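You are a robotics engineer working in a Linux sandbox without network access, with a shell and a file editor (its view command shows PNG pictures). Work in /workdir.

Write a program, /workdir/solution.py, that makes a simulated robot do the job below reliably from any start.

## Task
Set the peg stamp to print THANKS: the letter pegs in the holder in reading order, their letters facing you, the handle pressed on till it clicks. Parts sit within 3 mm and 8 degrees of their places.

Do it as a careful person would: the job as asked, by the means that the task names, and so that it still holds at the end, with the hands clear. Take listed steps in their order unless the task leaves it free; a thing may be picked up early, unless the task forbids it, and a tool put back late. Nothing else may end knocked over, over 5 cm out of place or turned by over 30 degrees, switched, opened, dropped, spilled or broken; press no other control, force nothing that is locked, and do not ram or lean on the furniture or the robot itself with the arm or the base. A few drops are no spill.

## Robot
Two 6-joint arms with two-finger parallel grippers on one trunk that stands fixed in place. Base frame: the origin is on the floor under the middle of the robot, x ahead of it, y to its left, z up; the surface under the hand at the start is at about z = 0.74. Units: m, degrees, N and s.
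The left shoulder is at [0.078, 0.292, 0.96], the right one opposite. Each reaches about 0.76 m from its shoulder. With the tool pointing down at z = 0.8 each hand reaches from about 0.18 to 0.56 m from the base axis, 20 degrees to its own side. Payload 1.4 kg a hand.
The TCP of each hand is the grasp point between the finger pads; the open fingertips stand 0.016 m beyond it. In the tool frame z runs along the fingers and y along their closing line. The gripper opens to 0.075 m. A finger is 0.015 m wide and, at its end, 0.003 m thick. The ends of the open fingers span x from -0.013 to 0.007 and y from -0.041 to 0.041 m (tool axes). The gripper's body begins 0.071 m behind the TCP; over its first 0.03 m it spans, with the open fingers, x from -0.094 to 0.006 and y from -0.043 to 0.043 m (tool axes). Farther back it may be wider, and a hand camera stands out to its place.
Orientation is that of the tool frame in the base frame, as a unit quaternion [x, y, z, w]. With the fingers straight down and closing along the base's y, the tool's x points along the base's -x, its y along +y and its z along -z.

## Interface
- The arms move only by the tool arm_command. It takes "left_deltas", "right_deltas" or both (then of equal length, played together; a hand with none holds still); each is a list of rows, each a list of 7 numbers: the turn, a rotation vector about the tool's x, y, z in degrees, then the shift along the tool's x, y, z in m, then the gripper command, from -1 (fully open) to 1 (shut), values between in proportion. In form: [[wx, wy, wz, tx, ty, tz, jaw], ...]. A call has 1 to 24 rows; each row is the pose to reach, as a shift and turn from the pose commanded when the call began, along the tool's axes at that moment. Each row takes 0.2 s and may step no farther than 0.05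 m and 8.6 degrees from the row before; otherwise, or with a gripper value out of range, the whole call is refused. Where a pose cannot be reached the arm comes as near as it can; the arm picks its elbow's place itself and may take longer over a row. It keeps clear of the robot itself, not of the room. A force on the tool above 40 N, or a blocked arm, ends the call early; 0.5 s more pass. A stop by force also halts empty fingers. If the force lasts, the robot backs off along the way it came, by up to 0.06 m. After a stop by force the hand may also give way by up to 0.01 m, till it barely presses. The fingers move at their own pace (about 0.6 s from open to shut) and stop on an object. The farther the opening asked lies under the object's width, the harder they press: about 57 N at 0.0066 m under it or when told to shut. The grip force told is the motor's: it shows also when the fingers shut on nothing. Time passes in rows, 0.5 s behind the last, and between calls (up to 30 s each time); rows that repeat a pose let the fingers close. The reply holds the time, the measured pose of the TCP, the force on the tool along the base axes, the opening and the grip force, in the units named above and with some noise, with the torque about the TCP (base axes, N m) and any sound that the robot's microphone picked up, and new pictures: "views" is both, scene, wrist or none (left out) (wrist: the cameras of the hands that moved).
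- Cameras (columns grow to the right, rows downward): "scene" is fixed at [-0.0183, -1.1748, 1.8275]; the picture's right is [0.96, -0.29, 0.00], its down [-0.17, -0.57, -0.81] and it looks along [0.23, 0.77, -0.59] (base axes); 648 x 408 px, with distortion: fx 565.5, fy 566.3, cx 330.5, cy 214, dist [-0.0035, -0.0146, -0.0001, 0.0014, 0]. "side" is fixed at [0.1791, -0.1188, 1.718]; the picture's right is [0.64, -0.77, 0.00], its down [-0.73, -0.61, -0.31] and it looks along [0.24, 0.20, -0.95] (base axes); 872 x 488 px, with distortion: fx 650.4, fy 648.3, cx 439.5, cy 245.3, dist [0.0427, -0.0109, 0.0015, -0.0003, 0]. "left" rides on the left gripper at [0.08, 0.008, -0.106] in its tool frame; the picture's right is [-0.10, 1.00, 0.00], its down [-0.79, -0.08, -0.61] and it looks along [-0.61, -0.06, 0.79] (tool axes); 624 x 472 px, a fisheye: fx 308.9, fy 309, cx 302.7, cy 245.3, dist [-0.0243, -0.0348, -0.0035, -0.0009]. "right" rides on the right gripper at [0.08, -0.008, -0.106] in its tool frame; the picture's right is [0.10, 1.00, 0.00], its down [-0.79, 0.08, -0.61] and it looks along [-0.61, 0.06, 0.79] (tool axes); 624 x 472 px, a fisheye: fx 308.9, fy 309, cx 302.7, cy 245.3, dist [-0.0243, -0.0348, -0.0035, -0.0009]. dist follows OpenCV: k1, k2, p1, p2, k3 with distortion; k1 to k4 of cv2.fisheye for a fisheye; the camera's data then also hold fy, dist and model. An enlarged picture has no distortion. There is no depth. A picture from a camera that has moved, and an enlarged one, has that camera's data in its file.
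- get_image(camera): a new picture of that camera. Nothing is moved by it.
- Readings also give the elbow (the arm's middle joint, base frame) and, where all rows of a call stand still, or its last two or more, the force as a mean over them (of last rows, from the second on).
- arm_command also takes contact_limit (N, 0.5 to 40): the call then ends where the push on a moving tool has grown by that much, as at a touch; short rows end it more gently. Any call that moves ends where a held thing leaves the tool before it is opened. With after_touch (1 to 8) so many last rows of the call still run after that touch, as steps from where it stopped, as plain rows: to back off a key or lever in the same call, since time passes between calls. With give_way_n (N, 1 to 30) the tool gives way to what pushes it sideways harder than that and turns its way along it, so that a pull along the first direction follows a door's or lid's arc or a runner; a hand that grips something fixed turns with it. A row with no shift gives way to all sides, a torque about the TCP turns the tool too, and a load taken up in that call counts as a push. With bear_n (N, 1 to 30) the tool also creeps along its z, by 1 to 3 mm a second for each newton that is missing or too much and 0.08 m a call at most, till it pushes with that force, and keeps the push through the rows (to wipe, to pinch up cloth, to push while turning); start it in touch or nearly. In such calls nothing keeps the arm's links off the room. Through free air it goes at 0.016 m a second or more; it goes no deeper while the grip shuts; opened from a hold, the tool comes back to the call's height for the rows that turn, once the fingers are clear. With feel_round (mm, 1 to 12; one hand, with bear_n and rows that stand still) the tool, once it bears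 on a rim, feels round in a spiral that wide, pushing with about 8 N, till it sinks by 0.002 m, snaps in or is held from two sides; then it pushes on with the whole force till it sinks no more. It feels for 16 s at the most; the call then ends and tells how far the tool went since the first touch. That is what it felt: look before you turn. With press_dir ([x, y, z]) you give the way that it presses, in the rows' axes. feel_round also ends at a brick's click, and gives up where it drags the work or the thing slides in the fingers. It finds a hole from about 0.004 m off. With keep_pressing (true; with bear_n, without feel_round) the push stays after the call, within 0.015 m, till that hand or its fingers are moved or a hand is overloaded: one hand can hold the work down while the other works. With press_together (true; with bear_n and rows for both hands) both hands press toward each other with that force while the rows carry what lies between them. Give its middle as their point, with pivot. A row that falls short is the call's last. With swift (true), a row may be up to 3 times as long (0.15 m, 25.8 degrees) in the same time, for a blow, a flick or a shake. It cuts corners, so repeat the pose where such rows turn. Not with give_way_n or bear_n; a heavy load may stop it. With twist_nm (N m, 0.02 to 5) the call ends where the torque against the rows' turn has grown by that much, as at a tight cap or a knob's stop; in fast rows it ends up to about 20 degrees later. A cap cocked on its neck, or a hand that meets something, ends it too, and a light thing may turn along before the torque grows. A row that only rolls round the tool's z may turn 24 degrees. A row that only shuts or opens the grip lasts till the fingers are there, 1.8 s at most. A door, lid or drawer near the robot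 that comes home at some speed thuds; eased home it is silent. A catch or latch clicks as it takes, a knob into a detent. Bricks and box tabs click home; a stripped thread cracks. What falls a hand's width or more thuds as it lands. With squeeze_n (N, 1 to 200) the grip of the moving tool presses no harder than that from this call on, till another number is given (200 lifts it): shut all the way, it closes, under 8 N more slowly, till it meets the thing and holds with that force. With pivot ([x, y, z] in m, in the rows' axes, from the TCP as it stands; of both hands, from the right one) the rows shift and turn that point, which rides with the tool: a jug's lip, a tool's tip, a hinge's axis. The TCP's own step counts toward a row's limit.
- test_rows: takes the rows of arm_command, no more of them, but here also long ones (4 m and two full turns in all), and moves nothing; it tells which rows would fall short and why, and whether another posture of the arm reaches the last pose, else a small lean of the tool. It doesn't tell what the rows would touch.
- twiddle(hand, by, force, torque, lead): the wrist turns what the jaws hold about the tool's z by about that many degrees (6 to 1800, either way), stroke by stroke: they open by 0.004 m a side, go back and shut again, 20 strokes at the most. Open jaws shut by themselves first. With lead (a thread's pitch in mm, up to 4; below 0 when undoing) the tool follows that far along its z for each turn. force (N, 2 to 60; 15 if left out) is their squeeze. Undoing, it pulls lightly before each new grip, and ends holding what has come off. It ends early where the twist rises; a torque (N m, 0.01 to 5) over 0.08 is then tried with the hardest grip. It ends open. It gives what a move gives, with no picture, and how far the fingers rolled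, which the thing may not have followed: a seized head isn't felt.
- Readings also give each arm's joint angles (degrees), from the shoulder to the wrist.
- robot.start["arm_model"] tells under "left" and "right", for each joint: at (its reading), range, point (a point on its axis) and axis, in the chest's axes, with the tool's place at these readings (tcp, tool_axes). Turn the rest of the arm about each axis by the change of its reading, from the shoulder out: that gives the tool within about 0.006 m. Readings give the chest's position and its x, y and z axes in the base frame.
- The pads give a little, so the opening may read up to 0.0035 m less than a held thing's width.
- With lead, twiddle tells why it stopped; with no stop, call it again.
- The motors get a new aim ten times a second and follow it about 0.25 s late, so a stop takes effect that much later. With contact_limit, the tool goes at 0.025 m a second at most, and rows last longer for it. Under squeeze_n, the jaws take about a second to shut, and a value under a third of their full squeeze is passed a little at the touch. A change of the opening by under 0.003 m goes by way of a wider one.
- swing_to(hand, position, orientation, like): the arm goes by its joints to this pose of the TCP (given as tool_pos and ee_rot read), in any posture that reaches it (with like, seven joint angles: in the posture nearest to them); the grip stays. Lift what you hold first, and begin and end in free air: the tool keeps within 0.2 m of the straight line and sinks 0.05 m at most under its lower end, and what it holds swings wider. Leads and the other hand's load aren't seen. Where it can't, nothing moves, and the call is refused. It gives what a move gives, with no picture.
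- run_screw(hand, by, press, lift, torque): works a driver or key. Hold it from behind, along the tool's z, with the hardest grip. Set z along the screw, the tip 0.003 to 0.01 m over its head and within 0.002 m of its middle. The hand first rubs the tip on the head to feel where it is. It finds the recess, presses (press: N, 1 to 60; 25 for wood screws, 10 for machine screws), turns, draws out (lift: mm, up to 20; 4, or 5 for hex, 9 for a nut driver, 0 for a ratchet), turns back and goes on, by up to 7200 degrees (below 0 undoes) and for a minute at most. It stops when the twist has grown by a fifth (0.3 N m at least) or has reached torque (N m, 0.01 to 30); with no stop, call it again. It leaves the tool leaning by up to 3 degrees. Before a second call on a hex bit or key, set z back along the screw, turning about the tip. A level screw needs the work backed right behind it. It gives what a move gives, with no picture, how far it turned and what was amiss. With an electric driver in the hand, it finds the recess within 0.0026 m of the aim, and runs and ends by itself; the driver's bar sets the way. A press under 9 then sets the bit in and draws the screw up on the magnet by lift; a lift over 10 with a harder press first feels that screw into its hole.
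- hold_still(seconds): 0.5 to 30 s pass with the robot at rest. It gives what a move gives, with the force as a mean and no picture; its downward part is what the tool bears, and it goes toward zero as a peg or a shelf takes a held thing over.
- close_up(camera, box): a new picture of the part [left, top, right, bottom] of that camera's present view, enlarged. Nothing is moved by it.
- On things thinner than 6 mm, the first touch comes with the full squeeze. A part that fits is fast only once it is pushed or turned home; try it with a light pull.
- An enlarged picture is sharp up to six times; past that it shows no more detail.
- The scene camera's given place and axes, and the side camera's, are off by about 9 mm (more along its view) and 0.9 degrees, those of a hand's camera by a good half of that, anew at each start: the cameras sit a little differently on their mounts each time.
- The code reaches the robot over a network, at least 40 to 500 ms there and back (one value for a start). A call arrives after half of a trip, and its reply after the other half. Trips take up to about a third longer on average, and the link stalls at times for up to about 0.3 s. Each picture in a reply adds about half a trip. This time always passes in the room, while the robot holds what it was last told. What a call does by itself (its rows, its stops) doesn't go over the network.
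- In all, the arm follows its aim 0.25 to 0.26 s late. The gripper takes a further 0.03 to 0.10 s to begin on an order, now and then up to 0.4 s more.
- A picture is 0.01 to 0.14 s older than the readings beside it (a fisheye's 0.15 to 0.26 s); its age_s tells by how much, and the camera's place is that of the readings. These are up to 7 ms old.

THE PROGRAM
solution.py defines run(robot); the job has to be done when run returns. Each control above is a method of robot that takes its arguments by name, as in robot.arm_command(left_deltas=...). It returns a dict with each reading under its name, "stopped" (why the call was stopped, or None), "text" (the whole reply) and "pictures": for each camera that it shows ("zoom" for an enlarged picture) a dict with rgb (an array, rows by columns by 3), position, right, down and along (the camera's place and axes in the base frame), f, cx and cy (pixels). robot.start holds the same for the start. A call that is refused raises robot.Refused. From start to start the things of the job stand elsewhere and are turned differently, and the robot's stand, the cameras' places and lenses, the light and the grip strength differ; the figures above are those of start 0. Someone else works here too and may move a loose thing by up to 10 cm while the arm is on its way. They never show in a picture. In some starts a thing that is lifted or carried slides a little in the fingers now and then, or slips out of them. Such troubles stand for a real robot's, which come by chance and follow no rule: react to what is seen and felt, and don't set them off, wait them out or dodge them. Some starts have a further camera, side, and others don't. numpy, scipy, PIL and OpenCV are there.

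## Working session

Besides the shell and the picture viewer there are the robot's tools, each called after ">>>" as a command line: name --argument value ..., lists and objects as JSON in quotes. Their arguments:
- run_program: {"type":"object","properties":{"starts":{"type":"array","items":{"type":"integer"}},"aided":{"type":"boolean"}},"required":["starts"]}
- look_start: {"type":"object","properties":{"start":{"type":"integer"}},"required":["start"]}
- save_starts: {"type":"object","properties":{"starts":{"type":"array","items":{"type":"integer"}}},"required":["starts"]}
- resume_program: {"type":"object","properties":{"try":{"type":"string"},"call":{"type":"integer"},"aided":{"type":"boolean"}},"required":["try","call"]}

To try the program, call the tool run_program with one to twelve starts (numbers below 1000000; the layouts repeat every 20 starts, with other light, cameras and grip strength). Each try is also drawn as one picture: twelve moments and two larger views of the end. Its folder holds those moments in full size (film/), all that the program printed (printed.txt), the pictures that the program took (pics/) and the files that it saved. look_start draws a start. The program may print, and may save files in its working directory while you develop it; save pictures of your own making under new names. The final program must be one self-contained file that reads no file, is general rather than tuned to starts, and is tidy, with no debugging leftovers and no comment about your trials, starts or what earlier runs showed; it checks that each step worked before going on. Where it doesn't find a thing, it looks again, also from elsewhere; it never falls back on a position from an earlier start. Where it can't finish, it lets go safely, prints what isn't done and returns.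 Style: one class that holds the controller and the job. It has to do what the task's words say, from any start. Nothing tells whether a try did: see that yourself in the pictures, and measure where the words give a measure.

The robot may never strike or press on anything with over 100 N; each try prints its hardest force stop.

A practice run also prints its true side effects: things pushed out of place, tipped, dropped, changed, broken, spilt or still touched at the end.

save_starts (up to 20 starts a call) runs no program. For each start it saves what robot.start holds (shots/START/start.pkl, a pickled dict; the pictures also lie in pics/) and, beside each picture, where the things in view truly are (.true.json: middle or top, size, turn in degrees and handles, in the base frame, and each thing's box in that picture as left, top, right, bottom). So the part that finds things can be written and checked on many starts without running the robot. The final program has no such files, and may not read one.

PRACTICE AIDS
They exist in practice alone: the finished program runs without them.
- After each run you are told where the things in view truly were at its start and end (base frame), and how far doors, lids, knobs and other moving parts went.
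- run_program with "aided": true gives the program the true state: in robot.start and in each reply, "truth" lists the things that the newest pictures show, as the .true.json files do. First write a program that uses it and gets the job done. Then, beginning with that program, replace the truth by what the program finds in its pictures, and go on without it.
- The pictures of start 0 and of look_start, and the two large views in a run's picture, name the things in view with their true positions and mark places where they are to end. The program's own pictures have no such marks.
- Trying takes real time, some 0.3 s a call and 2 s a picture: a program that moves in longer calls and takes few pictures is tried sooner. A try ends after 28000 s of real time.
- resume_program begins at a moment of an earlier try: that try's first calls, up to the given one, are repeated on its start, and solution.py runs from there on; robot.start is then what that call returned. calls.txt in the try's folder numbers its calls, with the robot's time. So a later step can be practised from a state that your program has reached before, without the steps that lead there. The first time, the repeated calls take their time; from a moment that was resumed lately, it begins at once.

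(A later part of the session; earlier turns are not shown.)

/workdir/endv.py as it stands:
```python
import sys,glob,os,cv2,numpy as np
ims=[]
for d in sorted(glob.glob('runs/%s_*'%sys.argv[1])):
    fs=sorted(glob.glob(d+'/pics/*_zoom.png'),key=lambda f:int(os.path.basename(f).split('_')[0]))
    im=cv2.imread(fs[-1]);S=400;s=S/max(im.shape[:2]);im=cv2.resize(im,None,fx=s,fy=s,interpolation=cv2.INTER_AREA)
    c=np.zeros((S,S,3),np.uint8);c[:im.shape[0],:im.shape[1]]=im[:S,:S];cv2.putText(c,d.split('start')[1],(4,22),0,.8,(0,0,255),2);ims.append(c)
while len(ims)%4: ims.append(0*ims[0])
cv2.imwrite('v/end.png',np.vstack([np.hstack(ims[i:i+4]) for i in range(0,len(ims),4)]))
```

>>> run_program --starts '[37199,978368,304071,554976,386320,258653,530447,229192,114283,201890]'

```text
start 37199: the program ran to its end; ended at 573 s after 329 calls; force stops 0; side effects: none; picture: runs/026_start37199/film.png
truly, at the start (base frame, m): letter peg middle [0.461, 0.14, 0.761], turned -40.0 degrees; letter peg middle [0.221, -0.089, 0.761], turned -177.0 degrees; letter peg middle [0.423, 0.039, 0.761], turned 72.0 degrees; letter peg middle [0.425, 0.291, 0.761], turned -16.0 degrees; letter peg middle [0.28, -0.087, 0.761], turned 153.0 degrees; letter peg middle [0.426, -0.015, 0.761], turned 12.0 degrees; stamp handle middle [0.291, 0.042, 0.753], turned -72.0 degrees; letter rack middle [0.375, 0.2, 0.75], turned -90.0 degrees; peg holder middle [0.375, 0.015, 0.758], turned -90.0 degrees; letter rack middle [0.375, -0.17, 0.75], turned -90.0 degrees; handle rest middle [0.475, 0.015, 0.749], turned -90.0 degrees; pink postal box right inner wall middle [0.323, 0.418, 0.741], turned to 0.0 degrees (shut 90.0, open 0.0); leaflet middle [0.658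, 0.052, 0.873], turned -88.0 degrees; pink postal box right wall top middle [0.323, 0.444, 0.741], turned to 0.0 degrees (shut 90.0, open 0.0); pink postal box right outer wall middle [0.323, 0.47, 0.741], turned to 0.0 degrees (shut 90.0, open 0.0); pink postal box right front ear middle [0.247, 0.474, 0.741], turned to -0.0 degrees (shut 90.0, open 0.0)
truly, at the end (base frame, m): letter peg middle [0.375, 0.064, 0.767], turned -90.0 degrees; letter peg middle [0.375, 0.044, 0.767], turned -90.0 degrees; letter peg middle [0.375, 0.025, 0.767], turned -90.0 degrees; letter peg middle [0.375, 0.005, 0.767], turned -90.0 degrees; letter peg middle [0.375, -0.015, 0.767], turned -89.0 degrees; letter peg middle [0.375, -0.035, 0.767], turned -89.0 degrees; stamp handle middle [0.375, 0.015, 0.8], turned 90.0 degrees; pink postal box right front ear middle [0.247, 0.474, 0.741], turned to -0.0 degrees (shut 90.0, open 0.0); pink postal box right wall top middle [0.323, 0.444, 0.741], turned to 0.0 degrees (shut 90.0, open 0.0); pink postal box right inner wall middle [0.323, 0.418, 0.741], turned to 0.0 degrees (shut 90.0, open 0.0); pink postal box right outer wall middle [0.323, 0.47, 0.741], turned to 0.0 degrees (shut 90.0, open 0.0); pink postal box front wall middle [0.246, 0.585, 0.741], turned to 0.0 degrees (shut 90.0, open 0.0); pink postal box right back ear middle [0.399, 0.474, 0.741], turned to 0.0 degrees (shut 90.0, open 0.0); pink postal box middle [0.323, 0.585, 0.741], turned -90.0 degrees; dispenser rod middle [0.472, -0.441, 0.766], turned -57.0 degrees; pink postal box back wall middle [0.4, 0.585, 0.741], turned to -0.0 degrees (shut 90.0, open 0.0)
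truly, parts that move: pink postal box right inner wall turns from 90 (shut) to 0 (open) degrees: 0 at the start, 0 to 0 on the way, 0 at the end; pink postal box right wall top turns from 90 (shut) to 0 (open) degrees: 0 at the start, 0 to 0 on the way, 0 at the end; pink postal box right outer wall turns from 90 (shut) to 0 (open) degrees: 0 at the start, 0 to 0 on the way, 0 at the end; pink postal box right front ear turns from 90 (shut) to 0 (open) degrees: -0 at the start, -0 to -0 on the way, -0 at the end; pink postal box front wall turns from 90 (shut) to 0 (open) degrees: 0 at the start, 0 to 0 on the way, 0 at the end; pink postal box right back ear turns from 90 (shut) to 0 (open) degrees: 0 at the start, 0 to 0 on the way, 0 at the end; pink postal box back wall turns from 90 (shut) to 0 (open) degrees: -0 at the start, -0 to -0 on the way, -0 at the end; pink postal box right lid wing turns from 90 (shut) to 0 (open) degrees: 0 at the start, 0 to 0 on the way, 0 at the end
Setback: the arm was stopped on its way.
The stamp is set to THANKS.

start 978368: the program ran to its end; ended at 748 s after 367 calls; force stops 0; side effects: none; picture: runs/026_start978368/film.png
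truly, at the start (base frame, m): letter peg middle [0.253, 0.143, 0.761], turned -179.0 degrees; letter peg middle [0.256, -0.022, 0.761], turned 157.0 degrees; letter peg middle [0.292, 0.045, 0.761], turned 80.0 degrees; letter peg middle [0.279, 0.085, 0.761], turned 33.0 degrees; letter peg middle [0.497, -0.196, 0.761], turned -76.0 degrees; letter peg middle [0.516, 0.184, 0.761], turned 150.0 degrees; stamp handle middle [0.504, 0.001, 0.753], turned 112.0 degrees; letter rack middle [0.375, -0.22, 0.75], turned -90.0 degrees; letter rack middle [0.375, 0.15, 0.75], turned -90.0 degrees; peg holder middle [0.375, -0.035, 0.758], turned -90.0 degrees; handle rest middle [0.438, -0.047, 0.749], turned -86.0 degrees; pink postal box right inner wall middle [0.323, 0.368, 0.741], turned to 0.0 degrees (shut 90.0, open 0.0); dispenser rod middle [0.472, -0.491, 0.766], turned -57.0 degrees; pink postal box right wall top middle [0.323, 0.394, 0.741], turned to 0.0 degrees (shut 90.0, open 0.0); leaflet middle [0.663, -0.064, 0.873], turned -88.0 degrees; pink postal box right outer wall middle [0.323, 0.42, 0.741], turned to 0.0 degrees (shut 90.0, open 0.0)
truly, at the end (base frame, m): letter peg middle [0.375, 0.014, 0.767], turned -90.0 degrees; letter peg middle [0.375, -0.006, 0.767], turned -90.0 degrees; letter peg middle [0.375, -0.026, 0.767], turned -89.0 degrees; letter peg middle [0.375, -0.046, 0.767], turned -90.0 degrees; letter peg middle [0.375, -0.065, 0.767], turned -90.0 degrees; letter peg middle [0.375, -0.085, 0.767], turned -90.0 degrees; stamp handle middle [0.375, -0.036, 0.8], turned 90.0 degrees; pink postal box right front ear middle [0.247, 0.424, 0.741], turned to -0.0 degrees (shut 90.0, open 0.0); pink postal box right outer wall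 middle [0.323, 0.42, 0.741], turned to 0.0 degrees (shut 90.0, open 0.0); pink postal box front wall middle [0.246, 0.535, 0.741], turned to 0.0 degrees (shut 90.0, open 0.0); pink postal box right wall top middle [0.323, 0.394, 0.741], turned to 0.0 degrees (shut 90.0, open 0.0); pink postal box right inner wall middle [0.323, 0.368, 0.741], turned to 0.0 degrees (shut 90.0, open 0.0); pink postal box middle [0.323, 0.535, 0.741], turned -90.0 degrees; pink postal box back wall middle [0.401, 0.535, 0.741], turned to -0.0 degrees (shut 90.0, open 0.0); pink postal box left front ear middle [0.247, 0.646, 0.741], turned to -0.0 degrees (shut 90.0, open 0.0); dispenser rod middle [0.472, -0.491, 0.766], turned -57.0 degrees
truly, parts that move: pink postal box right inner wall turns from 90 (shut) to 0 (open) degrees: 0 at the start, 0 to 0 on the way, 0 at the end; pink postal box right wall top turns from 90 (shut) to 0 (open) degrees: 0 at the start, 0 to 0 on the way, 0 at the end; pink postal box right outer wall turns from 90 (shut) to 0 (open) degrees: 0 at the start, 0 to 0 on the way, 0 at the end; pink postal box right front ear turns from 90 (shut) to 0 (open) degrees: -0 at the start, -0 to -0 on the way, -0 at the end; pink postal box right back ear turns from 90 (shut) to 0 (open) degrees: 0 at the start, 0 to 0 on the way, 0 at the end; pink postal box front wall turns from 90 (shut) to 0 (open) degrees: 0 at the start, 0 to 0 on the way, 0 at the end; pink postal box back wall turns from 90 (shut) to 0 (open) degrees: -0 at the start, -0 to -0 on the way, -0 at the end; pink postal box right lid wing turns from 90 (shut) to 0 (open) degrees: 0 at the start, 0 to 0 on the way, 0 at the end
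The stamp is set to THANKS.

start 304071: the program ran to its end; ended at 667 s after 367 calls; force stops 0; side effects: none; picture: runs/026_start304071/film.png
truly, at the start (base frame, m): letter peg middle [0.395, -0.053, 0.761], turned 36.0 degrees; letter peg middle [0.348, 0.01, 0.761], turned 27.0 degrees; letter peg middle [0.612, -0.249, 0.761], turned 78.0 degrees; letter peg middle [0.32, 0.068, 0.761], turned 129.0 degrees; letter peg middle [0.378, -0.2, 0.761], turned 41.0 degrees; letter peg middle [0.562, -0.201, 0.761], turned 59.0 degrees; stamp handle middle [0.646, -0.12, 0.761], turned -94.0 degrees; letter rack middle [0.475, -0.27, 0.75], turned -90.0 degrees; letter rack middle [0.475, 0.1, 0.75], turned -90.0 degrees; peg holder middle [0.475, -0.085, 0.758], turned -90.0 degrees; handle rest middle [0.575, -0.085, 0.749], turned -90.0 degrees; pink postal box right inner wall middle [0.423, 0.318, 0.741], turned to 0.0 degrees (shut 90.0, open 0.0); pink postal box right wall top middle [0.423, 0.344, 0.741], turned to 0.0 degrees (shut 90.0, open 0.0); pink postal box right front ear middle [0.347, 0.374, 0.741], turned to -0.0 degrees (shut 90.0, open 0.0); dispenser rod middle [0.572, -0.541, 0.766], turned -57.0 degrees; pink postal box right outer wall middle [0.423, 0.37, 0.741], turned to 0.0 degrees (shut 90.0, open 0.0)
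truly, at the end (base frame, m): letter peg middle [0.475, -0.035, 0.767], turned -90.0 degrees; letter peg middle [0.475, -0.055, 0.767], turned -90.0 degrees; letter peg middle [0.475, -0.075, 0.767], turned -90.0 degrees; letter peg middle [0.475, -0.094, 0.767], turned -91.0 degrees; letter peg middle [0.475, -0.114, 0.767], turned -90.0 degrees; letter peg middle [0.475, -0.134, 0.767], turned -90.0 degrees; stamp handle middle [0.475, -0.084, 0.8], turned -90.0 degrees; pink postal box front wall middle [0.346, 0.485, 0.741], turned to 0.0 degrees (shut 90.0, open 0.0); pink postal box left front ear middle [0.347, 0.596, 0.741], turned to -0.0 degrees (shut 90.0, open 0.0); pink postal box middle [0.423, 0.485, 0.741], turned -90.0 degrees; pink postal box right outer wall middle [0.423, 0.37, 0.741], turned to 0.0 degrees (shut 90.0, open 0.0); pink postal box left outer wall middle [0.423, 0.6, 0.741], turned to 0.0 degrees (shut 90.0, open 0.0); pink postal box left wall top middle [0.423, 0.626, 0.741], turned to 0.0 degrees (shut 90.0, open 0.0); pink postal box back wall middle [0.501, 0.485, 0.741], turned to -0.0 degrees (shut 90.0, open 0.0); pink postal box right back ear middle [0.499, 0.374, 0.741], turned to 0.0 degrees (shut 90.0, open 0.0); letter rack middle [0.475, -0.27, 0.75], turned -90.0 degrees
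truly, parts that move: pink postal box right inner wall turns from 90 (shut) to 0 (open) degrees: 0 at the start, 0 to 0 on the way, 0 at the end; pink postal box right wall top turns from 90 (shut) to 0 (open) degrees: 0 at the start, 0 to 0 on the way, 0 at the end; pink postal box right front ear turns from 90 (shut) to 0 (open) degrees: -0 at the start, -0 to -0 on the way, -0 at the end; pink postal box right outer wall turns from 90 (shut) to 0 (open) degrees: 0 at the start, 0 to 0 on the way, 0 at the end; pink postal box right back ear turns from 90 (shut) to 0 (open) degrees: 0 at the start, 0 to 0 on the way, 0 at the end; pink postal box front wall turns from 90 (shut) to 0 (open) degrees: 0 at the start, 0 to 0 on the way, 0 at the end; pink postal box back wall turns from 90 (shut) to 0 (open) degrees: -0 at the start, -0 to -0 on the way, -0 at the end; pink postal box left front ear turns from 90 (shut) to 0 (open) degrees: -0 at the start, -0 to -0 on the way, -0 at the end
The stamp is set to THANKS.

start 554976: the program ran to its end; ended at 771 s after 348 calls; force stops 0; side effects: none; picture: runs/026_start554976/film.png
truly, at the start (base frame, m): letter peg middle [0.415, -0.091, 0.761], turned 176.0 degrees; letter peg middle [0.298, -0.011, 0.761], turned 131.0 degrees; letter peg middle [0.297, 0.052, 0.761], turned -167.0 degrees; letter peg middle [0.205, 0.205, 0.761], turned 176.0 degrees; letter peg middle [0.247, 0.141, 0.761], turned 85.0 degrees; letter peg middle [0.269, -0.119, 0.761], turned 8.0 degrees; stamp handle middle [0.547, -0.012, 0.765], turned 100.0 degrees; letter rack middle [0.375, -0.17, 0.75], turned -90.0 degrees; letter rack middle [0.375, 0.2, 0.75], turned -90.0 degrees; peg holder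 middle [0.375, 0.015, 0.758], turned -90.0 degrees; handle rest middle [0.475, 0.015, 0.749], turned -90.0 degrees; pink postal box right inner wall middle [0.323, 0.418, 0.741], turned to 0.0 degrees (shut 90.0, open 0.0); pink postal box right wall top middle [0.323, 0.444, 0.741], turned to 0.0 degrees (shut 90.0, open 0.0); dispenser rod middle [0.472, -0.441, 0.766], turned -57.0 degrees; leaflet middle [0.667, 0.04, 0.873], turned -89.0 degrees; pink postal box right outer wall middle [0.323, 0.47, 0.741], turned to 0.0 degrees (shut 90.0, open 0.0)
truly, at the end (base frame, m): letter peg middle [0.375, 0.065, 0.767], turned -89.0 degrees; letter peg middle [0.375, 0.045, 0.767], turned -89.0 degrees; letter peg middle [0.376, 0.026, 0.767], turned -90.0 degrees; letter peg middle [0.375, 0.005, 0.767], turned -90.0 degrees; letter peg middle [0.376, -0.014, 0.767], turned -90.0 degrees; letter peg middle [0.376, -0.034, 0.767], turned -90.0 degrees; stamp handle middle [0.376, 0.016, 0.8], turned 90.0 degrees; pink postal box right front ear middle [0.247, 0.474, 0.741], turned to -0.0 degrees (shut 90.0, open 0.0); pink postal box right wall top middle [0.323, 0.444, 0.741], turned to 0.0 degrees (shut 90.0, open 0.0); pink postal box right inner wall middle [0.323, 0.418, 0.741], turned to 0.0 degrees (shut 90.0, open 0.0); pink postal box right outer wall middle [0.323, 0.47, 0.741], turned to 0.0 degrees (shut 90.0, open 0.0); pink postal box right back ear middle [0.399, 0.474, 0.741], turned to 0.0 degrees (shut 90.0, open 0.0); pink postal box front wall middle [0.246, 0.585, 0.741], turned to 0.0 degrees (shut 90.0, open 0.0); pink postal box middle [0.323, 0.585, 0.741], turned -90.0 degrees; dispenser rod middle [0.472, -0.441, 0.766], turned -57.0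 degrees; pink postal box back wall middle [0.4, 0.585, 0.741], turned to -0.0 degrees (shut 90.0, open 0.0)
truly, parts that move: pink postal box right inner wall turns from 90 (shut) to 0 (open) degrees: 0 at the start, 0 to 0 on the way, 0 at the end; pink postal box right wall top turns from 90 (shut) to 0 (open) degrees: 0 at the start, 0 to 0 on the way, 0 at the end; pink postal box right outer wall turns from 90 (shut) to 0 (open) degrees: 0 at the start, 0 to 0 on the way, 0 at the end; pink postal box right front ear turns from 90 (shut) to 0 (open) degrees: -0 at the start, -0 to -0 on the way, -0 at the end; pink postal box front wall turns from 90 (shut) to 0 (open) degrees: 0 at the start, 0 to 0 on the way, 0 at the end; pink postal box right back ear turns from 90 (shut) to 0 (open) degrees: 0 at the start, 0 to 0 on the way, 0 at the end; pink postal box back wall turns from 90 (shut) to 0 (open) degrees: -0 at the start, -0 to -0 on the way, -0 at the end; pink postal box right lid wing turns from 90 (shut) to 0 (open) degrees: 0 at the start, 0 to 0 on the way, 0 at the end
The stamp is set to THANKS.

start 386320: the program ran to its end; ended at 609 s after 323 calls; force stops 0; side effects: none; picture: runs/026_start386320/film.png
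truly, at the start (base frame, m): letter peg middle [0.378, 0.126, 0.761], turned -140.0 degrees; letter peg middle [0.269, -0.049, 0.761], turned 138.0 degrees; letter peg middle [0.29, 0.089, 0.761], turned -15.0 degrees; letter peg middle [0.315, 0.251, 0.761], turned -28.0 degrees; letter peg middle [0.584, -0.072, 0.761], turned -146.0 degrees; letter peg middle [0.479, -0.073, 0.761], turned 48.0 degrees; stamp handle middle [0.505, 0.052, 0.79], turned -107.0 degrees; letter rack middle [0.425, 0.2, 0.75], turned -90.0 degrees; peg holder middle [0.425, 0.015, 0.758], turned -90.0 degrees; dispenser rod middle [0.522, -0.441, 0.766], turned -57.0 degrees; handle rest middle [0.505, 0.052, 0.749], turned -107.0 degrees; rod rest middle [0.55, -0.445, 0.753], turned -90.0 degrees; rod knob middle [0.576, -0.486, 0.764], turned 87.0 degrees; pink postal box right inner wall middle [0.373, 0.418, 0.741], turned to 0.0 degrees (shut 90.0, open 0.0); letter rack middle [0.425, -0.17, 0.75], turned -90.0 degrees; pink postal box right wall top middle [0.373, 0.444, 0.741], turned to 0.0 degrees (shut 90.0, open 0.0)
truly, at the end (base frame, m): letter peg middle [0.424, 0.066, 0.767], turned -89.0 degrees; letter peg middle [0.425, 0.046, 0.767], turned -89.0 degrees; letter peg middle [0.424, 0.026, 0.767], turned -90.0 degrees; letter peg middle [0.425, 0.006, 0.767], turned -90.0 degrees; letter peg middle [0.425, -0.014, 0.767], turned -90.0 degrees; letter peg middle [0.425, -0.034, 0.767], turned -89.0 degrees; stamp handle middle [0.425, 0.016, 0.8], turned -90.0 degrees; pink postal box right front ear middle [0.297, 0.474, 0.741], turned to -0.0 degrees (shut 90.0, open 0.0); pink postal box right wall top middle [0.373, 0.444, 0.741], turned to 0.0 degrees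 (shut 90.0, open 0.0); pink postal box right inner wall middle [0.373, 0.418, 0.741], turned to 0.0 degrees (shut 90.0, open 0.0); pink postal box right outer wall middle [0.373, 0.47, 0.741], turned to 0.0 degrees (shut 90.0, open 0.0); pink postal box front wall middle [0.296, 0.585, 0.741], turned to 0.0 degrees (shut 90.0, open 0.0); pink postal box middle [0.373, 0.585, 0.741], turned -90.0 degrees; pink postal box right back ear middle [0.449, 0.474, 0.741], turned to 0.0 degrees (shut 90.0, open 0.0); pink postal box back wall middle [0.45, 0.585, 0.741], turned to -0.0 degrees (shut 90.0, open 0.0); dispenser rod middle [0.522, -0.441, 0.766], turned -57.0 degrees
truly, parts that move: pink postal box right inner wall turns from 90 (shut) to 0 (open) degrees: 0 at the start, 0 to 0 on the way, 0 at the end; pink postal box right wall top turns from 90 (shut) to 0 (open) degrees: 0 at the start, 0 to 0 on the way, 0 at the end; pink postal box right back ear turns from 90 (shut) to 0 (open) degrees: 0 at the start, 0 to 0 on the way, 0 at the end; pink postal box right front ear turns from 90 (shut) to 0 (open) degrees: -0 at the start, -0 to -0 on the way, -0 at the end; pink postal box right outer wall turns from 90 (shut) to 0 (open) degrees: 0 at the start, 0 to 0 on the way, 0 at the end; pink postal box front wall turns from 90 (shut) to 0 (open) degrees: 0 at the start, 0 to 0 on the way, 0 at the end; pink postal box back wall turns from 90 (shut) to 0 (open) degrees: -0 at the start, -0 to -0 on the way, -0 at the end; pink postal box right lid wing turns from 90 (shut) to 0 (open) degrees: 0 at the start, 0 to 0 on the way, 0 at the end
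The stamp is set to THANKS.

start 258653: the program ran to its end; ended at 756 s after 355 calls; force stops 0; side effects: none; picture: runs/026_start258653/film.png
truly, at the start (base frame, m): letter peg middle [0.536, 0.231, 0.761], turned -135.0 degrees; letter peg middle [0.449, 0.139, 0.761], turned 36.0 degrees; letter peg middle [0.458, 0.026, 0.761], turned -11.0 degrees; letter peg middle [0.403, 0.135, 0.761], turned -20.0 degrees; letter peg middle [0.669, -0.045, 0.761], turned -110.0 degrees; letter peg middle [0.499, 0.372, 0.761], turned 180.0 degrees; stamp handle middle [0.666, 0.106, 0.769], turned 107.0 degrees; letter rack middle [0.525, 0.3, 0.75], turned -90.0 degrees; peg holder middle [0.525, 0.115, 0.758], turned -90.0 degrees; dispenser rod middle [0.622, -0.341, 0.766], turned -57.0 degrees; pink postal box right inner wall middle [0.473, 0.518, 0.741], turned to 0.0 degrees (shut 90.0, open 0.0); handle rest middle [0.658, 0.143, 0.749], turned -91.0 degrees; letter rack middle [0.525, -0.07, 0.75], turned -90.0 degrees; pink postal box right wall top middle [0.473, 0.544, 0.741], turned to 0.0 degrees (shut 90.0, open 0.0); rod rest middle [0.65, -0.345, 0.753], turned -90.0 degrees; pink postal box right front ear middle [0.397, 0.574, 0.741], turned to -0.0 degrees (shut 90.0, open 0.0)
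truly, at the end (base frame, m): letter peg middle [0.525, 0.164, 0.767], turned -90.0 degrees; letter peg middle [0.526, 0.144, 0.767], turned -90.0 degrees; letter peg middle [0.526, 0.125, 0.767], turned -90.0 degrees; letter peg middle [0.525, 0.105, 0.767], turned -90.0 degrees; letter peg middle [0.526, 0.085, 0.767], turned -90.0 degrees; letter peg middle [0.525, 0.065, 0.767], turned -90.0 degrees; stamp handle middle [0.525, 0.115, 0.8], turned 90.0 degrees; pink postal box right front ear middle [0.397, 0.574, 0.741], turned to -0.0 degrees (shut 90.0, open 0.0); pink postal box right inner wall middle [0.473, 0.518, 0.741], turned to 0.0 degrees (shut 90.0, open 0.0); pink postal box right wall top middle [0.473, 0.544, 0.741], turned to 0.0 degrees (shut 90.0, open 0.0); pink postal box right outer wall middle [0.473, 0.57, 0.741], turned to 0.0 degrees (shut 90.0, open 0.0); pink postal box front wall middle [0.396, 0.685, 0.741], turned to 0.0 degrees (shut 90.0, open 0.0); letter rack middle [0.525, 0.3, 0.75], turned -90.0 degrees; pink postal box right back ear middle [0.549, 0.574, 0.741], turned to 0.0 degrees (shut 90.0, open 0.0); pink postal box middle [0.473, 0.685, 0.741], turned -90.0 degrees
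truly, parts that move: pink postal box right inner wall turns from 90 (shut) to 0 (open) degrees: 0 at the start, 0 to 0 on the way, 0 at the end; pink postal box right wall top turns from 90 (shut) to 0 (open) degrees: 0 at the start, 0 to 0 on the way, 0 at the end; pink postal box right front ear turns from 90 (shut) to 0 (open) degrees: -0 at the start, -0 to -0 on the way, -0 at the end; pink postal box right outer wall turns from 90 (shut) to 0 (open) degrees: 0 at the start, 0 to 0 on the way, 0 at the end; pink postal box right back ear turns from 90 (shut) to 0 (open) degrees: 0 at the start, 0 to 0 on the way, 0 at the end; pink postal box front wall turns from 90 (shut) to 0 (open) degrees: 0 at the start, 0 to 0 on the way, 0 at the end; pink postal box right lid wing turns from 90 (shut) to 0 (open) degrees: 0 at the start, 0 to 0 on the way, 0 at the end
Setback: a pose is out of reach.
The stamp is set to THANKS.

start 530447: the program ran to its end; ended at 667 s after 312 calls; force stops 0; side effects: none; picture: runs/026_start530447/film.png
truly, at the start (base frame, m): letter peg middle [0.484, -0.007, 0.761], turned 30.0 degrees; letter peg middle [0.264, 0.085, 0.761], turned 96.0 degrees; letter peg middle [0.275, 0.122, 0.761], turned 27.0 degrees; letter peg middle [0.548, 0.286, 0.761], turned -85.0 degrees; letter peg middle [0.318, 0.044, 0.761], turned 50.0 degrees; letter peg middle [0.337, 0.114, 0.761], turned 48.0 degrees; stamp handle middle [0.574, 0.157, 0.768], turned -81.0 degrees; letter rack middle [0.425, 0.3, 0.75], turned -90.0 degrees; letter rack middle [0.425, -0.07, 0.75], turned -90.0 degrees; peg holder middle [0.425, 0.115, 0.758], turned -90.0 degrees; handle rest middle [0.525, 0.115, 0.749], turned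 -90.0 degrees; pink postal box right inner wall middle [0.373, 0.518, 0.741], turned to 0.0 degrees (shut 90.0, open 0.0); pink postal box right wall top middle [0.373, 0.544, 0.741], turned to 0.0 degrees (shut 90.0, open 0.0); dispenser rod middle [0.522, -0.341, 0.766], turned -57.0 degrees; leaflet middle [0.69, 0.149, 0.873], turned -89.0 degrees; pink postal box right front ear middle [0.297, 0.574, 0.741], turned to -0.0 degrees (shut 90.0, open 0.0)
truly, at the end (base frame, m): letter peg middle [0.425, 0.164, 0.767], turned -90.0 degrees; letter peg middle [0.425, 0.145, 0.767], turned -90.0 degrees; letter peg middle [0.425, 0.125, 0.767], turned -90.0 degrees; letter peg middle [0.426, 0.105, 0.767], turned -90.0 degrees; letter peg middle [0.426, 0.085, 0.767], turned -90.0 degrees; letter peg middle [0.425, 0.065, 0.767], turned -90.0 degrees; stamp handle middle [0.425, 0.115, 0.8], turned -90.0 degrees; pink postal box right outer wall middle [0.373, 0.57, 0.741], turned to 0.0 degrees (shut 90.0, open 0.0); letter rack middle [0.425, 0.3, 0.75], turned -90.0 degrees; pink postal box right back ear middle [0.449, 0.574, 0.741], turned to 0.0 degrees (shut 90.0, open 0.0); pink postal box front wall middle [0.296, 0.685, 0.741], turned to 0.0 degrees (shut 90.0, open 0.0); pink postal box middle [0.373, 0.685, 0.741], turned -90.0 degrees; dispenser rod middle [0.522, -0.341, 0.766], turned -57.0 degrees; rod rest middle [0.55, -0.345, 0.753], turned -90.0 degrees; rod knob middle [0.576, -0.386, 0.764], turned 87.0 degrees; pink postal box right lid wing middle [0.529, 0.585, 0.741], turned to 0.0 degrees (shut 90.0, open 0.0)
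truly, parts that move: pink postal box right inner wall turns from 90 (shut) to 0 (open) degrees: 0 at the start, 0 to 0 on the way, 0 at the end; pink postal box right wall top turns from 90 (shut) to 0 (open) degrees: 0 at the start, 0 to 0 on the way, 0 at the end; pink postal box right front ear turns from 90 (shut) to 0 (open) degrees: -0 at the start, -0 to -0 on the way, -0 at the end; pink postal box right outer wall turns from 90 (shut) to 0 (open) degrees: 0 at the start, 0 to 0 on the way, 0 at the end; pink postal box right back ear turns from 90 (shut) to 0 (open) degrees: 0 at the start, 0 to 0 on the way, 0 at the end; pink postal box front wall turns from 90 (shut) to 0 (open) degrees: 0 at the start, 0 to 0 on the way, 0 at the end; pink postal box right lid wing turns from 90 (shut) to 0 (open) degrees: 0 at the start, 0 to 0 on the way, 0 at the end
The stamp is set to THANKS.

start 229192: the program ran to its end; ended at 758 s after 389 calls; force stops 0; side effects: none; picture: runs/026_start229192/film.png
truly, at the start (base frame, m): letter peg middle [0.566, -0.1, 0.761], turned 54.0 degrees; letter peg middle [0.333, -0.059, 0.761], turned -26.0 degrees; letter peg middle [0.459, -0.056, 0.761], turned -53.0 degrees; letter peg middle [0.573, 0.13, 0.761], turned 173.0 degrees; letter peg middle [0.521, -0.082, 0.761], turned 52.0 degrees; letter peg middle [0.468, 0.059, 0.761], turned 171.0 degrees; stamp handle middle [0.311, 0.109, 0.753], turned 67.0 degrees; pink postal box right front ear middle [0.297, 0.524, 0.741], turned to -0.0 degrees (shut 90.0, open 0.0); letter rack middle [0.425, -0.12, 0.75], turned -90.0 degrees; pink postal box right inner wall middle [0.373, 0.468, 0.741], turned to 0.0 degrees (shut 90.0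, open 0.0); pink postal box right wall top middle [0.373, 0.494, 0.741], turned to 0.0 degrees (shut 90.0, open 0.0); pink postal box right outer wall middle [0.373, 0.52, 0.741], turned to 0.0 degrees (shut 90.0, open 0.0); pink postal box front wall middle [0.296, 0.635, 0.741], turned to 0.0 degrees (shut 90.0, open 0.0); pink postal box right back ear middle [0.449, 0.524, 0.741], turned to 0.0 degrees (shut 90.0, open 0.0); peg holder middle [0.425, 0.065, 0.758], turned -90.0 degrees; pink postal box middle [0.373, 0.635, 0.741], turned -90.0 degrees
truly, at the end (base frame, m): letter peg middle [0.426, 0.114, 0.767], turned -90.0 degrees; letter peg middle [0.426, 0.094, 0.767], turned -90.0 degrees; letter peg middle [0.425, 0.075, 0.767], turned -90.0 degrees; letter peg middle [0.426, 0.055, 0.767], turned -90.0 degrees; letter peg middle [0.426, 0.035, 0.767], turned -90.0 degrees; letter peg middle [0.425, 0.015, 0.767], turned -90.0 degrees; stamp handle middle [0.425, 0.065, 0.8], turned 90.0 degrees; pink postal box right front ear middle [0.297, 0.524, 0.741], turned to -0.0 degrees (shut 90.0, open 0.0); pink postal box right inner wall middle [0.373, 0.468, 0.741], turned to 0.0 degrees (shut 90.0, open 0.0); pink postal box right wall top middle [0.373, 0.494, 0.741], turned to 0.0 degrees (shut 90.0, open 0.0); pink postal box right outer wall middle [0.373, 0.52, 0.741], turned to 0.0 degrees (shut 90.0, open 0.0); pink postal box front wall middle [0.296, 0.635, 0.741], turned to 0.0 degrees (shut 90.0, open 0.0); pink postal box right back ear middle [0.449, 0.524, 0.741], turned to 0.0 degrees (shut 90.0, open 0.0); pink postal box middle [0.373, 0.635, 0.741], turned -90.0 degrees; letter rack middle [0.425, 0.25, 0.75], turned -90.0 degrees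; dispenser rod middle [0.522, -0.391, 0.766], turned -57.0 degrees
truly, parts that move: pink postal box right front ear turns from 90 (shut) to 0 (open) degrees: -0 at the start, -0 to -0 on the way, -0 at the end; pink postal box right inner wall turns from 90 (shut) to 0 (open) degrees: 0 at the start, 0 to 0 on the way, 0 at the end; pink postal box right wall top turns from 90 (shut) to 0 (open) degrees: 0 at the start, 0 to 0 on the way, 0 at the end; pink postal box right outer wall turns from 90 (shut) to 0 (open) degrees: 0 at the start, 0 to 0 on the way, 0 at the end; pink postal box front wall turns from 90 (shut) to 0 (open) degrees: 0 at the start, 0 to 0 on the way, 0 at the end; pink postal box right back ear turns from 90 (shut) to 0 (open) degrees: 0 at the start, 0 to 0 on the way, 0 at the end; pink postal box back wall turns from 90 (shut) to 0 (open) degrees: -0 at the start, -0 to -0 on the way, -0 at the end
The stamp is set to THANKS.

start 114283: the program ran to its end; ended at 648 s after 367 calls; force stops 0; side effects: none; picture: runs/026_start114283/film.png
truly, at the start (base frame, m): letter peg middle [0.315, 0.063, 0.761], turned -92.0 degrees; letter peg middle [0.385, 0.063, 0.761], turned 45.0 degrees; letter peg middle [0.63, 0.055, 0.761], turned 31.0 degrees; letter peg middle [0.428, 0.076, 0.761], turned 156.0 degrees; letter peg middle [0.337, 0.189, 0.761], turned -3.0 degrees; letter peg middle [0.636, 0.177, 0.761], turned 132.0 degrees; stamp handle middle [0.475, -0.185, 0.756], turned -13.0 degrees; letter rack middle [0.475, 0.25, 0.75], turned -90.0 degrees; peg holder middle [0.475, 0.065, 0.758], turned -90.0 degrees; letter rack middle [0.505, -0.132, 0.75], turned -99.0 degrees; handle rest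 middle [0.575, 0.065, 0.749], turned -90.0 degrees; pink postal box right inner wall middle [0.423, 0.468, 0.741], turned to 0.0 degrees (shut 90.0, open 0.0); pink postal box right wall top middle [0.423, 0.494, 0.741], turned to 0.0 degrees (shut 90.0, open 0.0); pink postal box right front ear middle [0.347, 0.524, 0.741], turned to -0.0 degrees (shut 90.0, open 0.0); pink postal box right outer wall middle [0.423, 0.52, 0.741], turned to 0.0 degrees (shut 90.0, open 0.0); dispenser rod middle [0.572, -0.391, 0.766], turned -57.0 degrees
truly, at the end (base frame, m): letter peg middle [0.475, 0.114, 0.767], turned -90.0 degrees; letter peg middle [0.475, 0.095, 0.767], turned -90.0 degrees; letter peg middle [0.475, 0.075, 0.767], turned -90.0 degrees; letter peg middle [0.475, 0.055, 0.767], turned -90.0 degrees; letter peg middle [0.476, 0.035, 0.767], turned -89.0 degrees; letter peg middle [0.475, 0.015, 0.767], turned -90.0 degrees; stamp handle middle [0.475, 0.065, 0.8], turned 90.0 degrees; pink postal box right front ear middle [0.347, 0.524, 0.741], turned to -0.0 degrees (shut 90.0, open 0.0); pink postal box right inner wall middle [0.423, 0.468, 0.741], turned to 0.0 degrees (shut 90.0, open 0.0); pink postal box right wall top middle [0.423, 0.494, 0.741], turned to 0.0 degrees (shut 90.0, open 0.0); pink postal box right outer wall middle [0.423, 0.52, 0.741], turned to 0.0 degrees (shut 90.0, open 0.0); pink postal box front wall middle [0.346, 0.635, 0.741], turned to 0.0 degrees (shut 90.0, open 0.0); pink postal box middle [0.423, 0.635, 0.741], turned -90.0 degrees; pink postal box right back ear middle [0.499, 0.524, 0.741], turned to 0.0 degrees (shut 90.0, open 0.0); letter rack middle [0.475, 0.25, 0.75], turned -90.0 degrees; dispenser rod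 middle [0.572, -0.391, 0.766], turned -57.0 degrees
truly, parts that move: pink postal box right inner wall turns from 90 (shut) to 0 (open) degrees: 0 at the start, 0 to 0 on the way, 0 at the end; pink postal box right wall top turns from 90 (shut) to 0 (open) degrees: 0 at the start, 0 to 0 on the way, 0 at the end; pink postal box right front ear turns from 90 (shut) to 0 (open) degrees: -0 at the start, -0 to -0 on the way, -0 at the end; pink postal box right outer wall turns from 90 (shut) to 0 (open) degrees: 0 at the start, 0 to 0 on the way, 0 at the end; pink postal box right back ear turns from 90 (shut) to 0 (open) degrees: 0 at the start, 0 to 0 on the way, 0 at the end; pink postal box front wall turns from 90 (shut) to 0 (open) degrees: 0 at the start, 0 to 0 on the way, 0 at the end; pink postal box back wall turns from 90 (shut) to 0 (open) degrees: -0 at the start, -0 to -0 on the way, -0 at the end; pink postal box right lid wing turns from 90 (shut) to 0 (open) degrees: 0 at the start, 0 to 0 on the way, 0 at the end
The stamp is set to THANKS.

start 201890: the program ran to its end; ended at 669 s after 373 calls; force stops 0; side effects: none; picture: runs/026_start201890/film.png
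truly, at the start (base frame, m): letter peg middle [0.264, 0.229, 0.761], turned -16.0 degrees; letter peg middle [0.556, -0.163, 0.761], turned 157.0 degrees; letter peg middle [0.351, 0.057, 0.761], turned -8.0 degrees; letter peg middle [0.361, 0.358, 0.761], turned -54.0 degrees; letter peg middle [0.467, 0.188, 0.761], turned -13.0 degrees; letter peg middle [0.35, 0.178, 0.761], turned -148.0 degrees; stamp handle middle [0.487, -0.012, 0.753], turned -69.0 degrees; letter rack middle [0.425, 0.25, 0.75], turned -90.0 degrees; dispenser rod middle [0.522, -0.391, 0.766], turned -57.0 degrees; pink postal box right inner wall middle [0.373, 0.468, 0.741], turned to 0.0 degrees (shut 90.0, open 0.0); pink postal box right wall top middle [0.373, 0.494, 0.741], turned to 0.0 degrees (shut 90.0, open 0.0); rod rest middle [0.55, -0.395, 0.753], turned -90.0 degrees; peg holder middle [0.425, 0.065, 0.758], turned -90.0 degrees; pink postal box right front ear middle [0.297, 0.524, 0.741], turned to -0.0 degrees (shut 90.0, open 0.0); pink postal box right outer wall middle [0.373, 0.52, 0.741], turned to 0.0 degrees (shut 90.0, open 0.0); rod knob middle [0.576, -0.436, 0.764], turned 87.0 degrees
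truly, at the end (base frame, m): letter peg middle [0.426, 0.115, 0.767], turned -90.0 degrees; letter peg middle [0.426, 0.096, 0.767], turned -90.0 degrees; letter peg middle [0.426, 0.076, 0.767], turned -90.0 degrees; letter peg middle [0.426, 0.055, 0.767], turned -90.0 degrees; letter peg middle [0.426, 0.036, 0.767], turned -90.0 degrees; letter peg middle [0.425, 0.016, 0.767], turned -90.0 degrees; stamp handle middle [0.425, 0.066, 0.8], turned 90.0 degrees; pink postal box right front ear middle [0.297, 0.524, 0.741], turned to -0.0 degrees (shut 90.0, open 0.0); pink postal box right inner wall middle [0.373, 0.468, 0.741], turned to 0.0 degrees (shut 90.0, open 0.0); pink postal box right wall top middle [0.373, 0.494, 0.741], turned to 0.0 degrees (shut 90.0, open 0.0); pink postal box right outer wall middle [0.373, 0.52, 0.741], turned to 0.0 degrees (shut 90.0, open 0.0); pink postal box front wall middle [0.296, 0.635, 0.741], turned to 0.0 degrees (shut 90.0, open 0.0); pink postal box right back ear middle [0.449, 0.524, 0.741], turned to 0.0 degrees (shut 90.0, open 0.0); pink postal box middle [0.373, 0.635, 0.741], turned -90.0 degrees; letter rack middle [0.425, 0.25, 0.75], turned -90.0 degrees; dispenser rod middle [0.522, -0.391, 0.766], turned -57.0 degrees
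truly, parts that move: pink postal box right inner wall turns from 90 (shut) to 0 (open) degrees: 0 at the start, 0 to 0 on the way, 0 at the end; pink postal box right wall top turns from 90 (shut) to 0 (open) degrees: 0 at the start, 0 to 0 on the way, 0 at the end; pink postal box right front ear turns from 90 (shut) to 0 (open) degrees: -0 at the start, -0 to -0 on the way, -0 at the end; pink postal box right outer wall turns from 90 (shut) to 0 (open) degrees: 0 at the start, 0 to 0 on the way, 0 at the end; pink postal box right back ear turns from 90 (shut) to 0 (open) degrees: 0 at the start, 0 to 0 on the way, 0 at the end; pink postal box front wall turns from 90 (shut) to 0 (open) degrees: 0 at the start, 0 to 0 on the way, 0 at the end; pink postal box back wall turns from 90 (shut) to 0 (open) degrees: -0 at the start, -0 to -0 on the way, -0 at the end; pink postal box right lid wing turns from 90 (shut) to 0 (open) degrees: 0 at the start, 0 to 0 on the way, 0 at the end
Setback: the arm was stopped on its way.
Setback: the arm was stopped on its way.
Setback: handle has left the fingers.
The stamp is set to THANKS.
```

```bash
cd /workdir && python endv.py 026; for s in 201890 37199; do python pq.py 026_start$s; awk '{d=$2-p; p=$2; if ($4=="arm_command" && (d>4.9 || d<1.05)) printf "%s:%.1f ", $1, d}' runs/026_start$s/calls.txt; echo; done
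```

```text
  1 GG..Gz.Gz. ...Gz.Gz.G z..Gz..Gz. Gz...Gz..G z....Gz... Gz.Gz..Gz. Gz..Gz.Gz. .Gz..z.z.. ..z..zz... zz........
101 zz..Gz..z. z.......z. .zz..zz... ...zz.Gz.. .z.z...z.. zz....zz.. .......zz. Gz..z.z... z..zz...zz ......zz.G
201 z..z.z.... z...zz..zz .........z z.Gz....z. z...z..zz. ..zz...... .....zz... ...zz.zz.. .Gz..z.z.. ..z.z.z.z.
301 ......Gz.. .z.z....z. ...G...G.G ...Gz...z. z.......z. ..zz...zz. .........z z..
lowest camera z (0.8059, 358)
7:6.1 22:5.7 26:5.8 33:5.4 34:1.0 38:7.9 56:6.2 63:5.7 70:34.5 97:1.0 103:5.4 130:1.0 164:1.0 193:1.0 199:5.2 226:1.0 270:1.0 271:1.0 284:6.4 302:1.0 321:0.8 331:11.4 336:6.6 366:1.0 372:5.3 373:0.9 
  1 GG..Gz..Gz .Gz....Gz. ..Gz..Gz.. Gz..Gz..Gz ..Gz.Gz.Gz ..Gz...Gz. .Gz...Gz.G z....z.z.. ...z.zz... zz.....zz.
101 Gz..z..z.. ..z..zz..z z......... zz.Gz.Gz.. .z.z...z.. ..zz...zz. .....zz.Gz ..z.z...z. .zz....zz. ....zz.Gz.
201 ...z...z.. .z.zz....z z......zz. Gz...z..z. ..z...zz.. zz........ .zz.zz.Gz. Gz...Gz..z .z...z...z .......Gz.
301 .z.z....z. ..zz...zz. ......zz.
lowest camera z (0.8354, 318)
7:6.1 25:5.5 29:5.4 33:5.5 37:5.3 41:8.7 45:5.3 48:5.1 51:5.9 60:6.5 64:6.1 65:0.7 69:32.6 94:1.0 127:1.0 136:6.0 162:1.0 168:5.4 191:1.0 213:5.0 224:0.9 258:1.0 267:5.3 273:6.2 278:6.9 293:0.9 296:5.0 323:1.0 
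```

View /workdir/v/end.png

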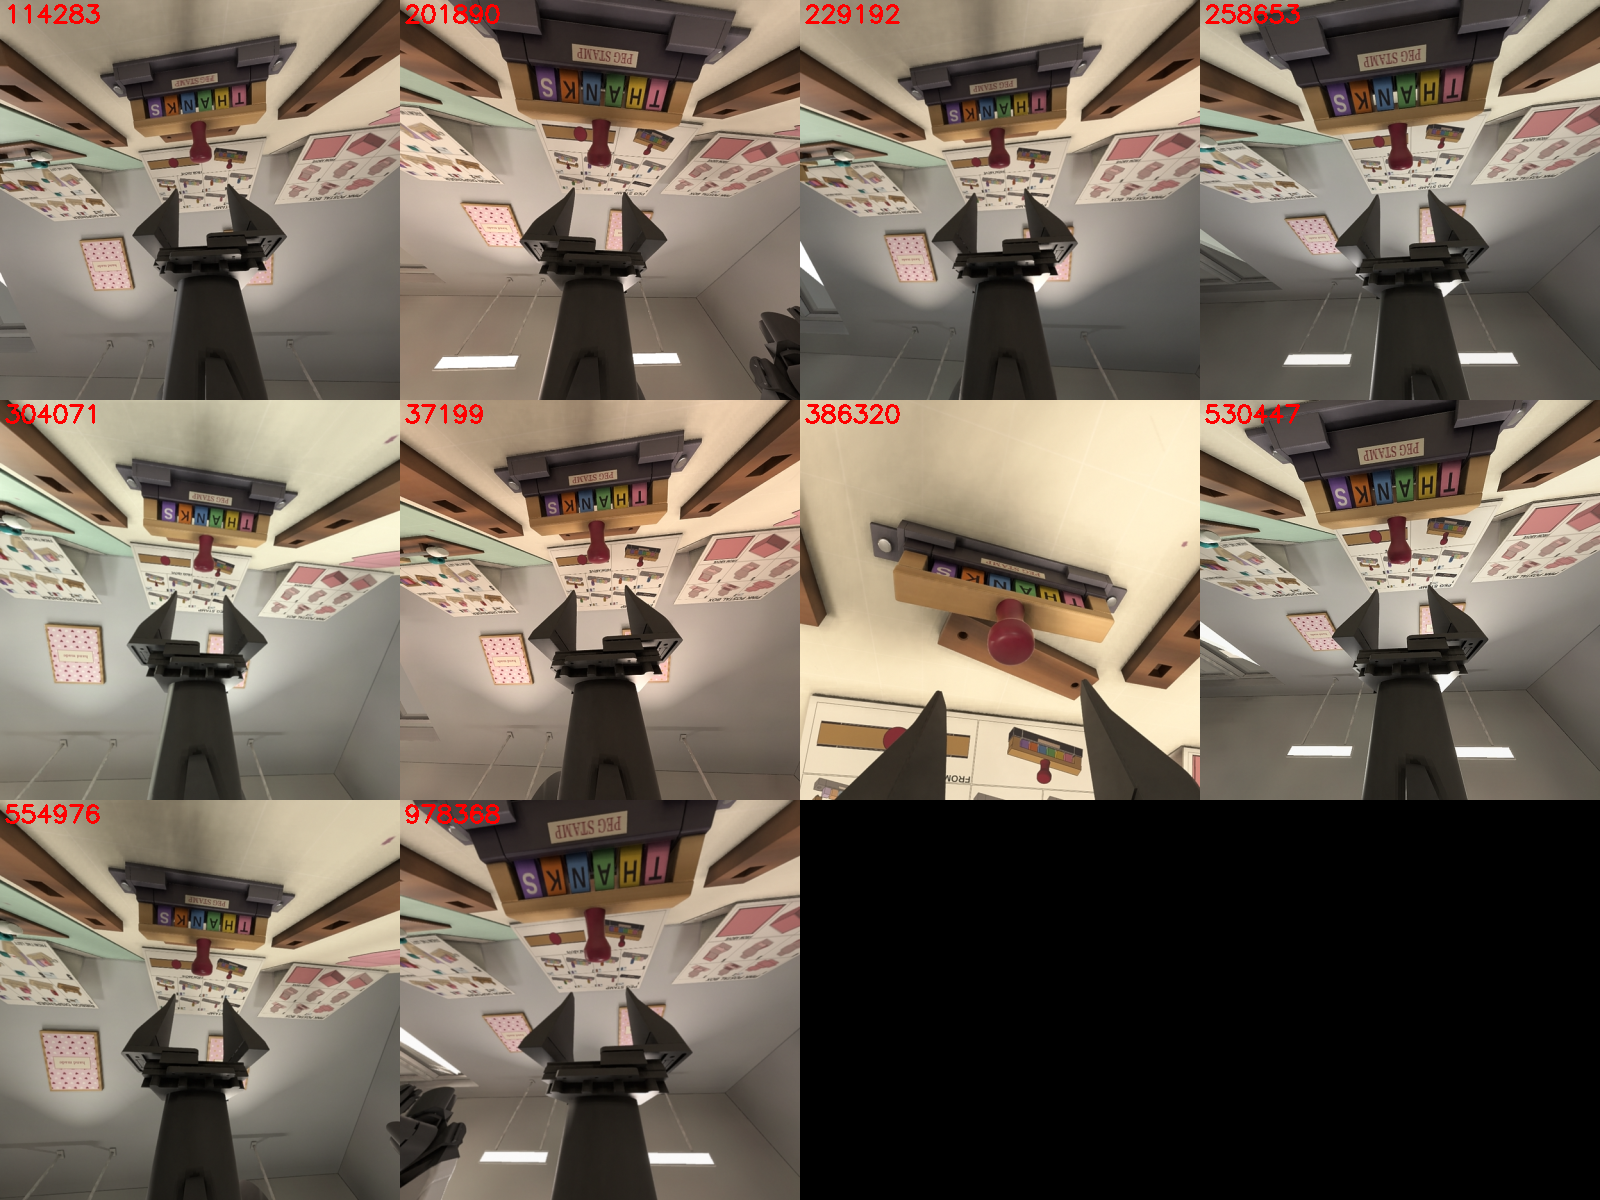

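```bash
cd /workdir && python pq.py 026_start201890 5 300 283 340; sed -n '290,323p' runs/026_start201890/calls.txt | awk '{printf "%s:%s%s ", $1,substr($4,1,1),$2}'
```

```text
290:a517.9 291:a519.1 292:a520.7 293:c520.8 294:a522.6 295:c522.8 296:a527.6 297:c527.7 298:a530.5 299:c530.6 300:a532.7 301:a534.3 302:a535.3 303:a536.4 304:a538.4 305:a540.6 306:a543.6 307:g543.6 308:c544.1 309:a547.2 310:a551.9 311:a553.1 312:c553.1 313:a555.5 314:c555.5 315:a557.8 316:a559.0 317:a560.1 318:a561.9 319:c562.0 320:a563.8 321:a564.6 322:a569.0 323:a572.8 
```

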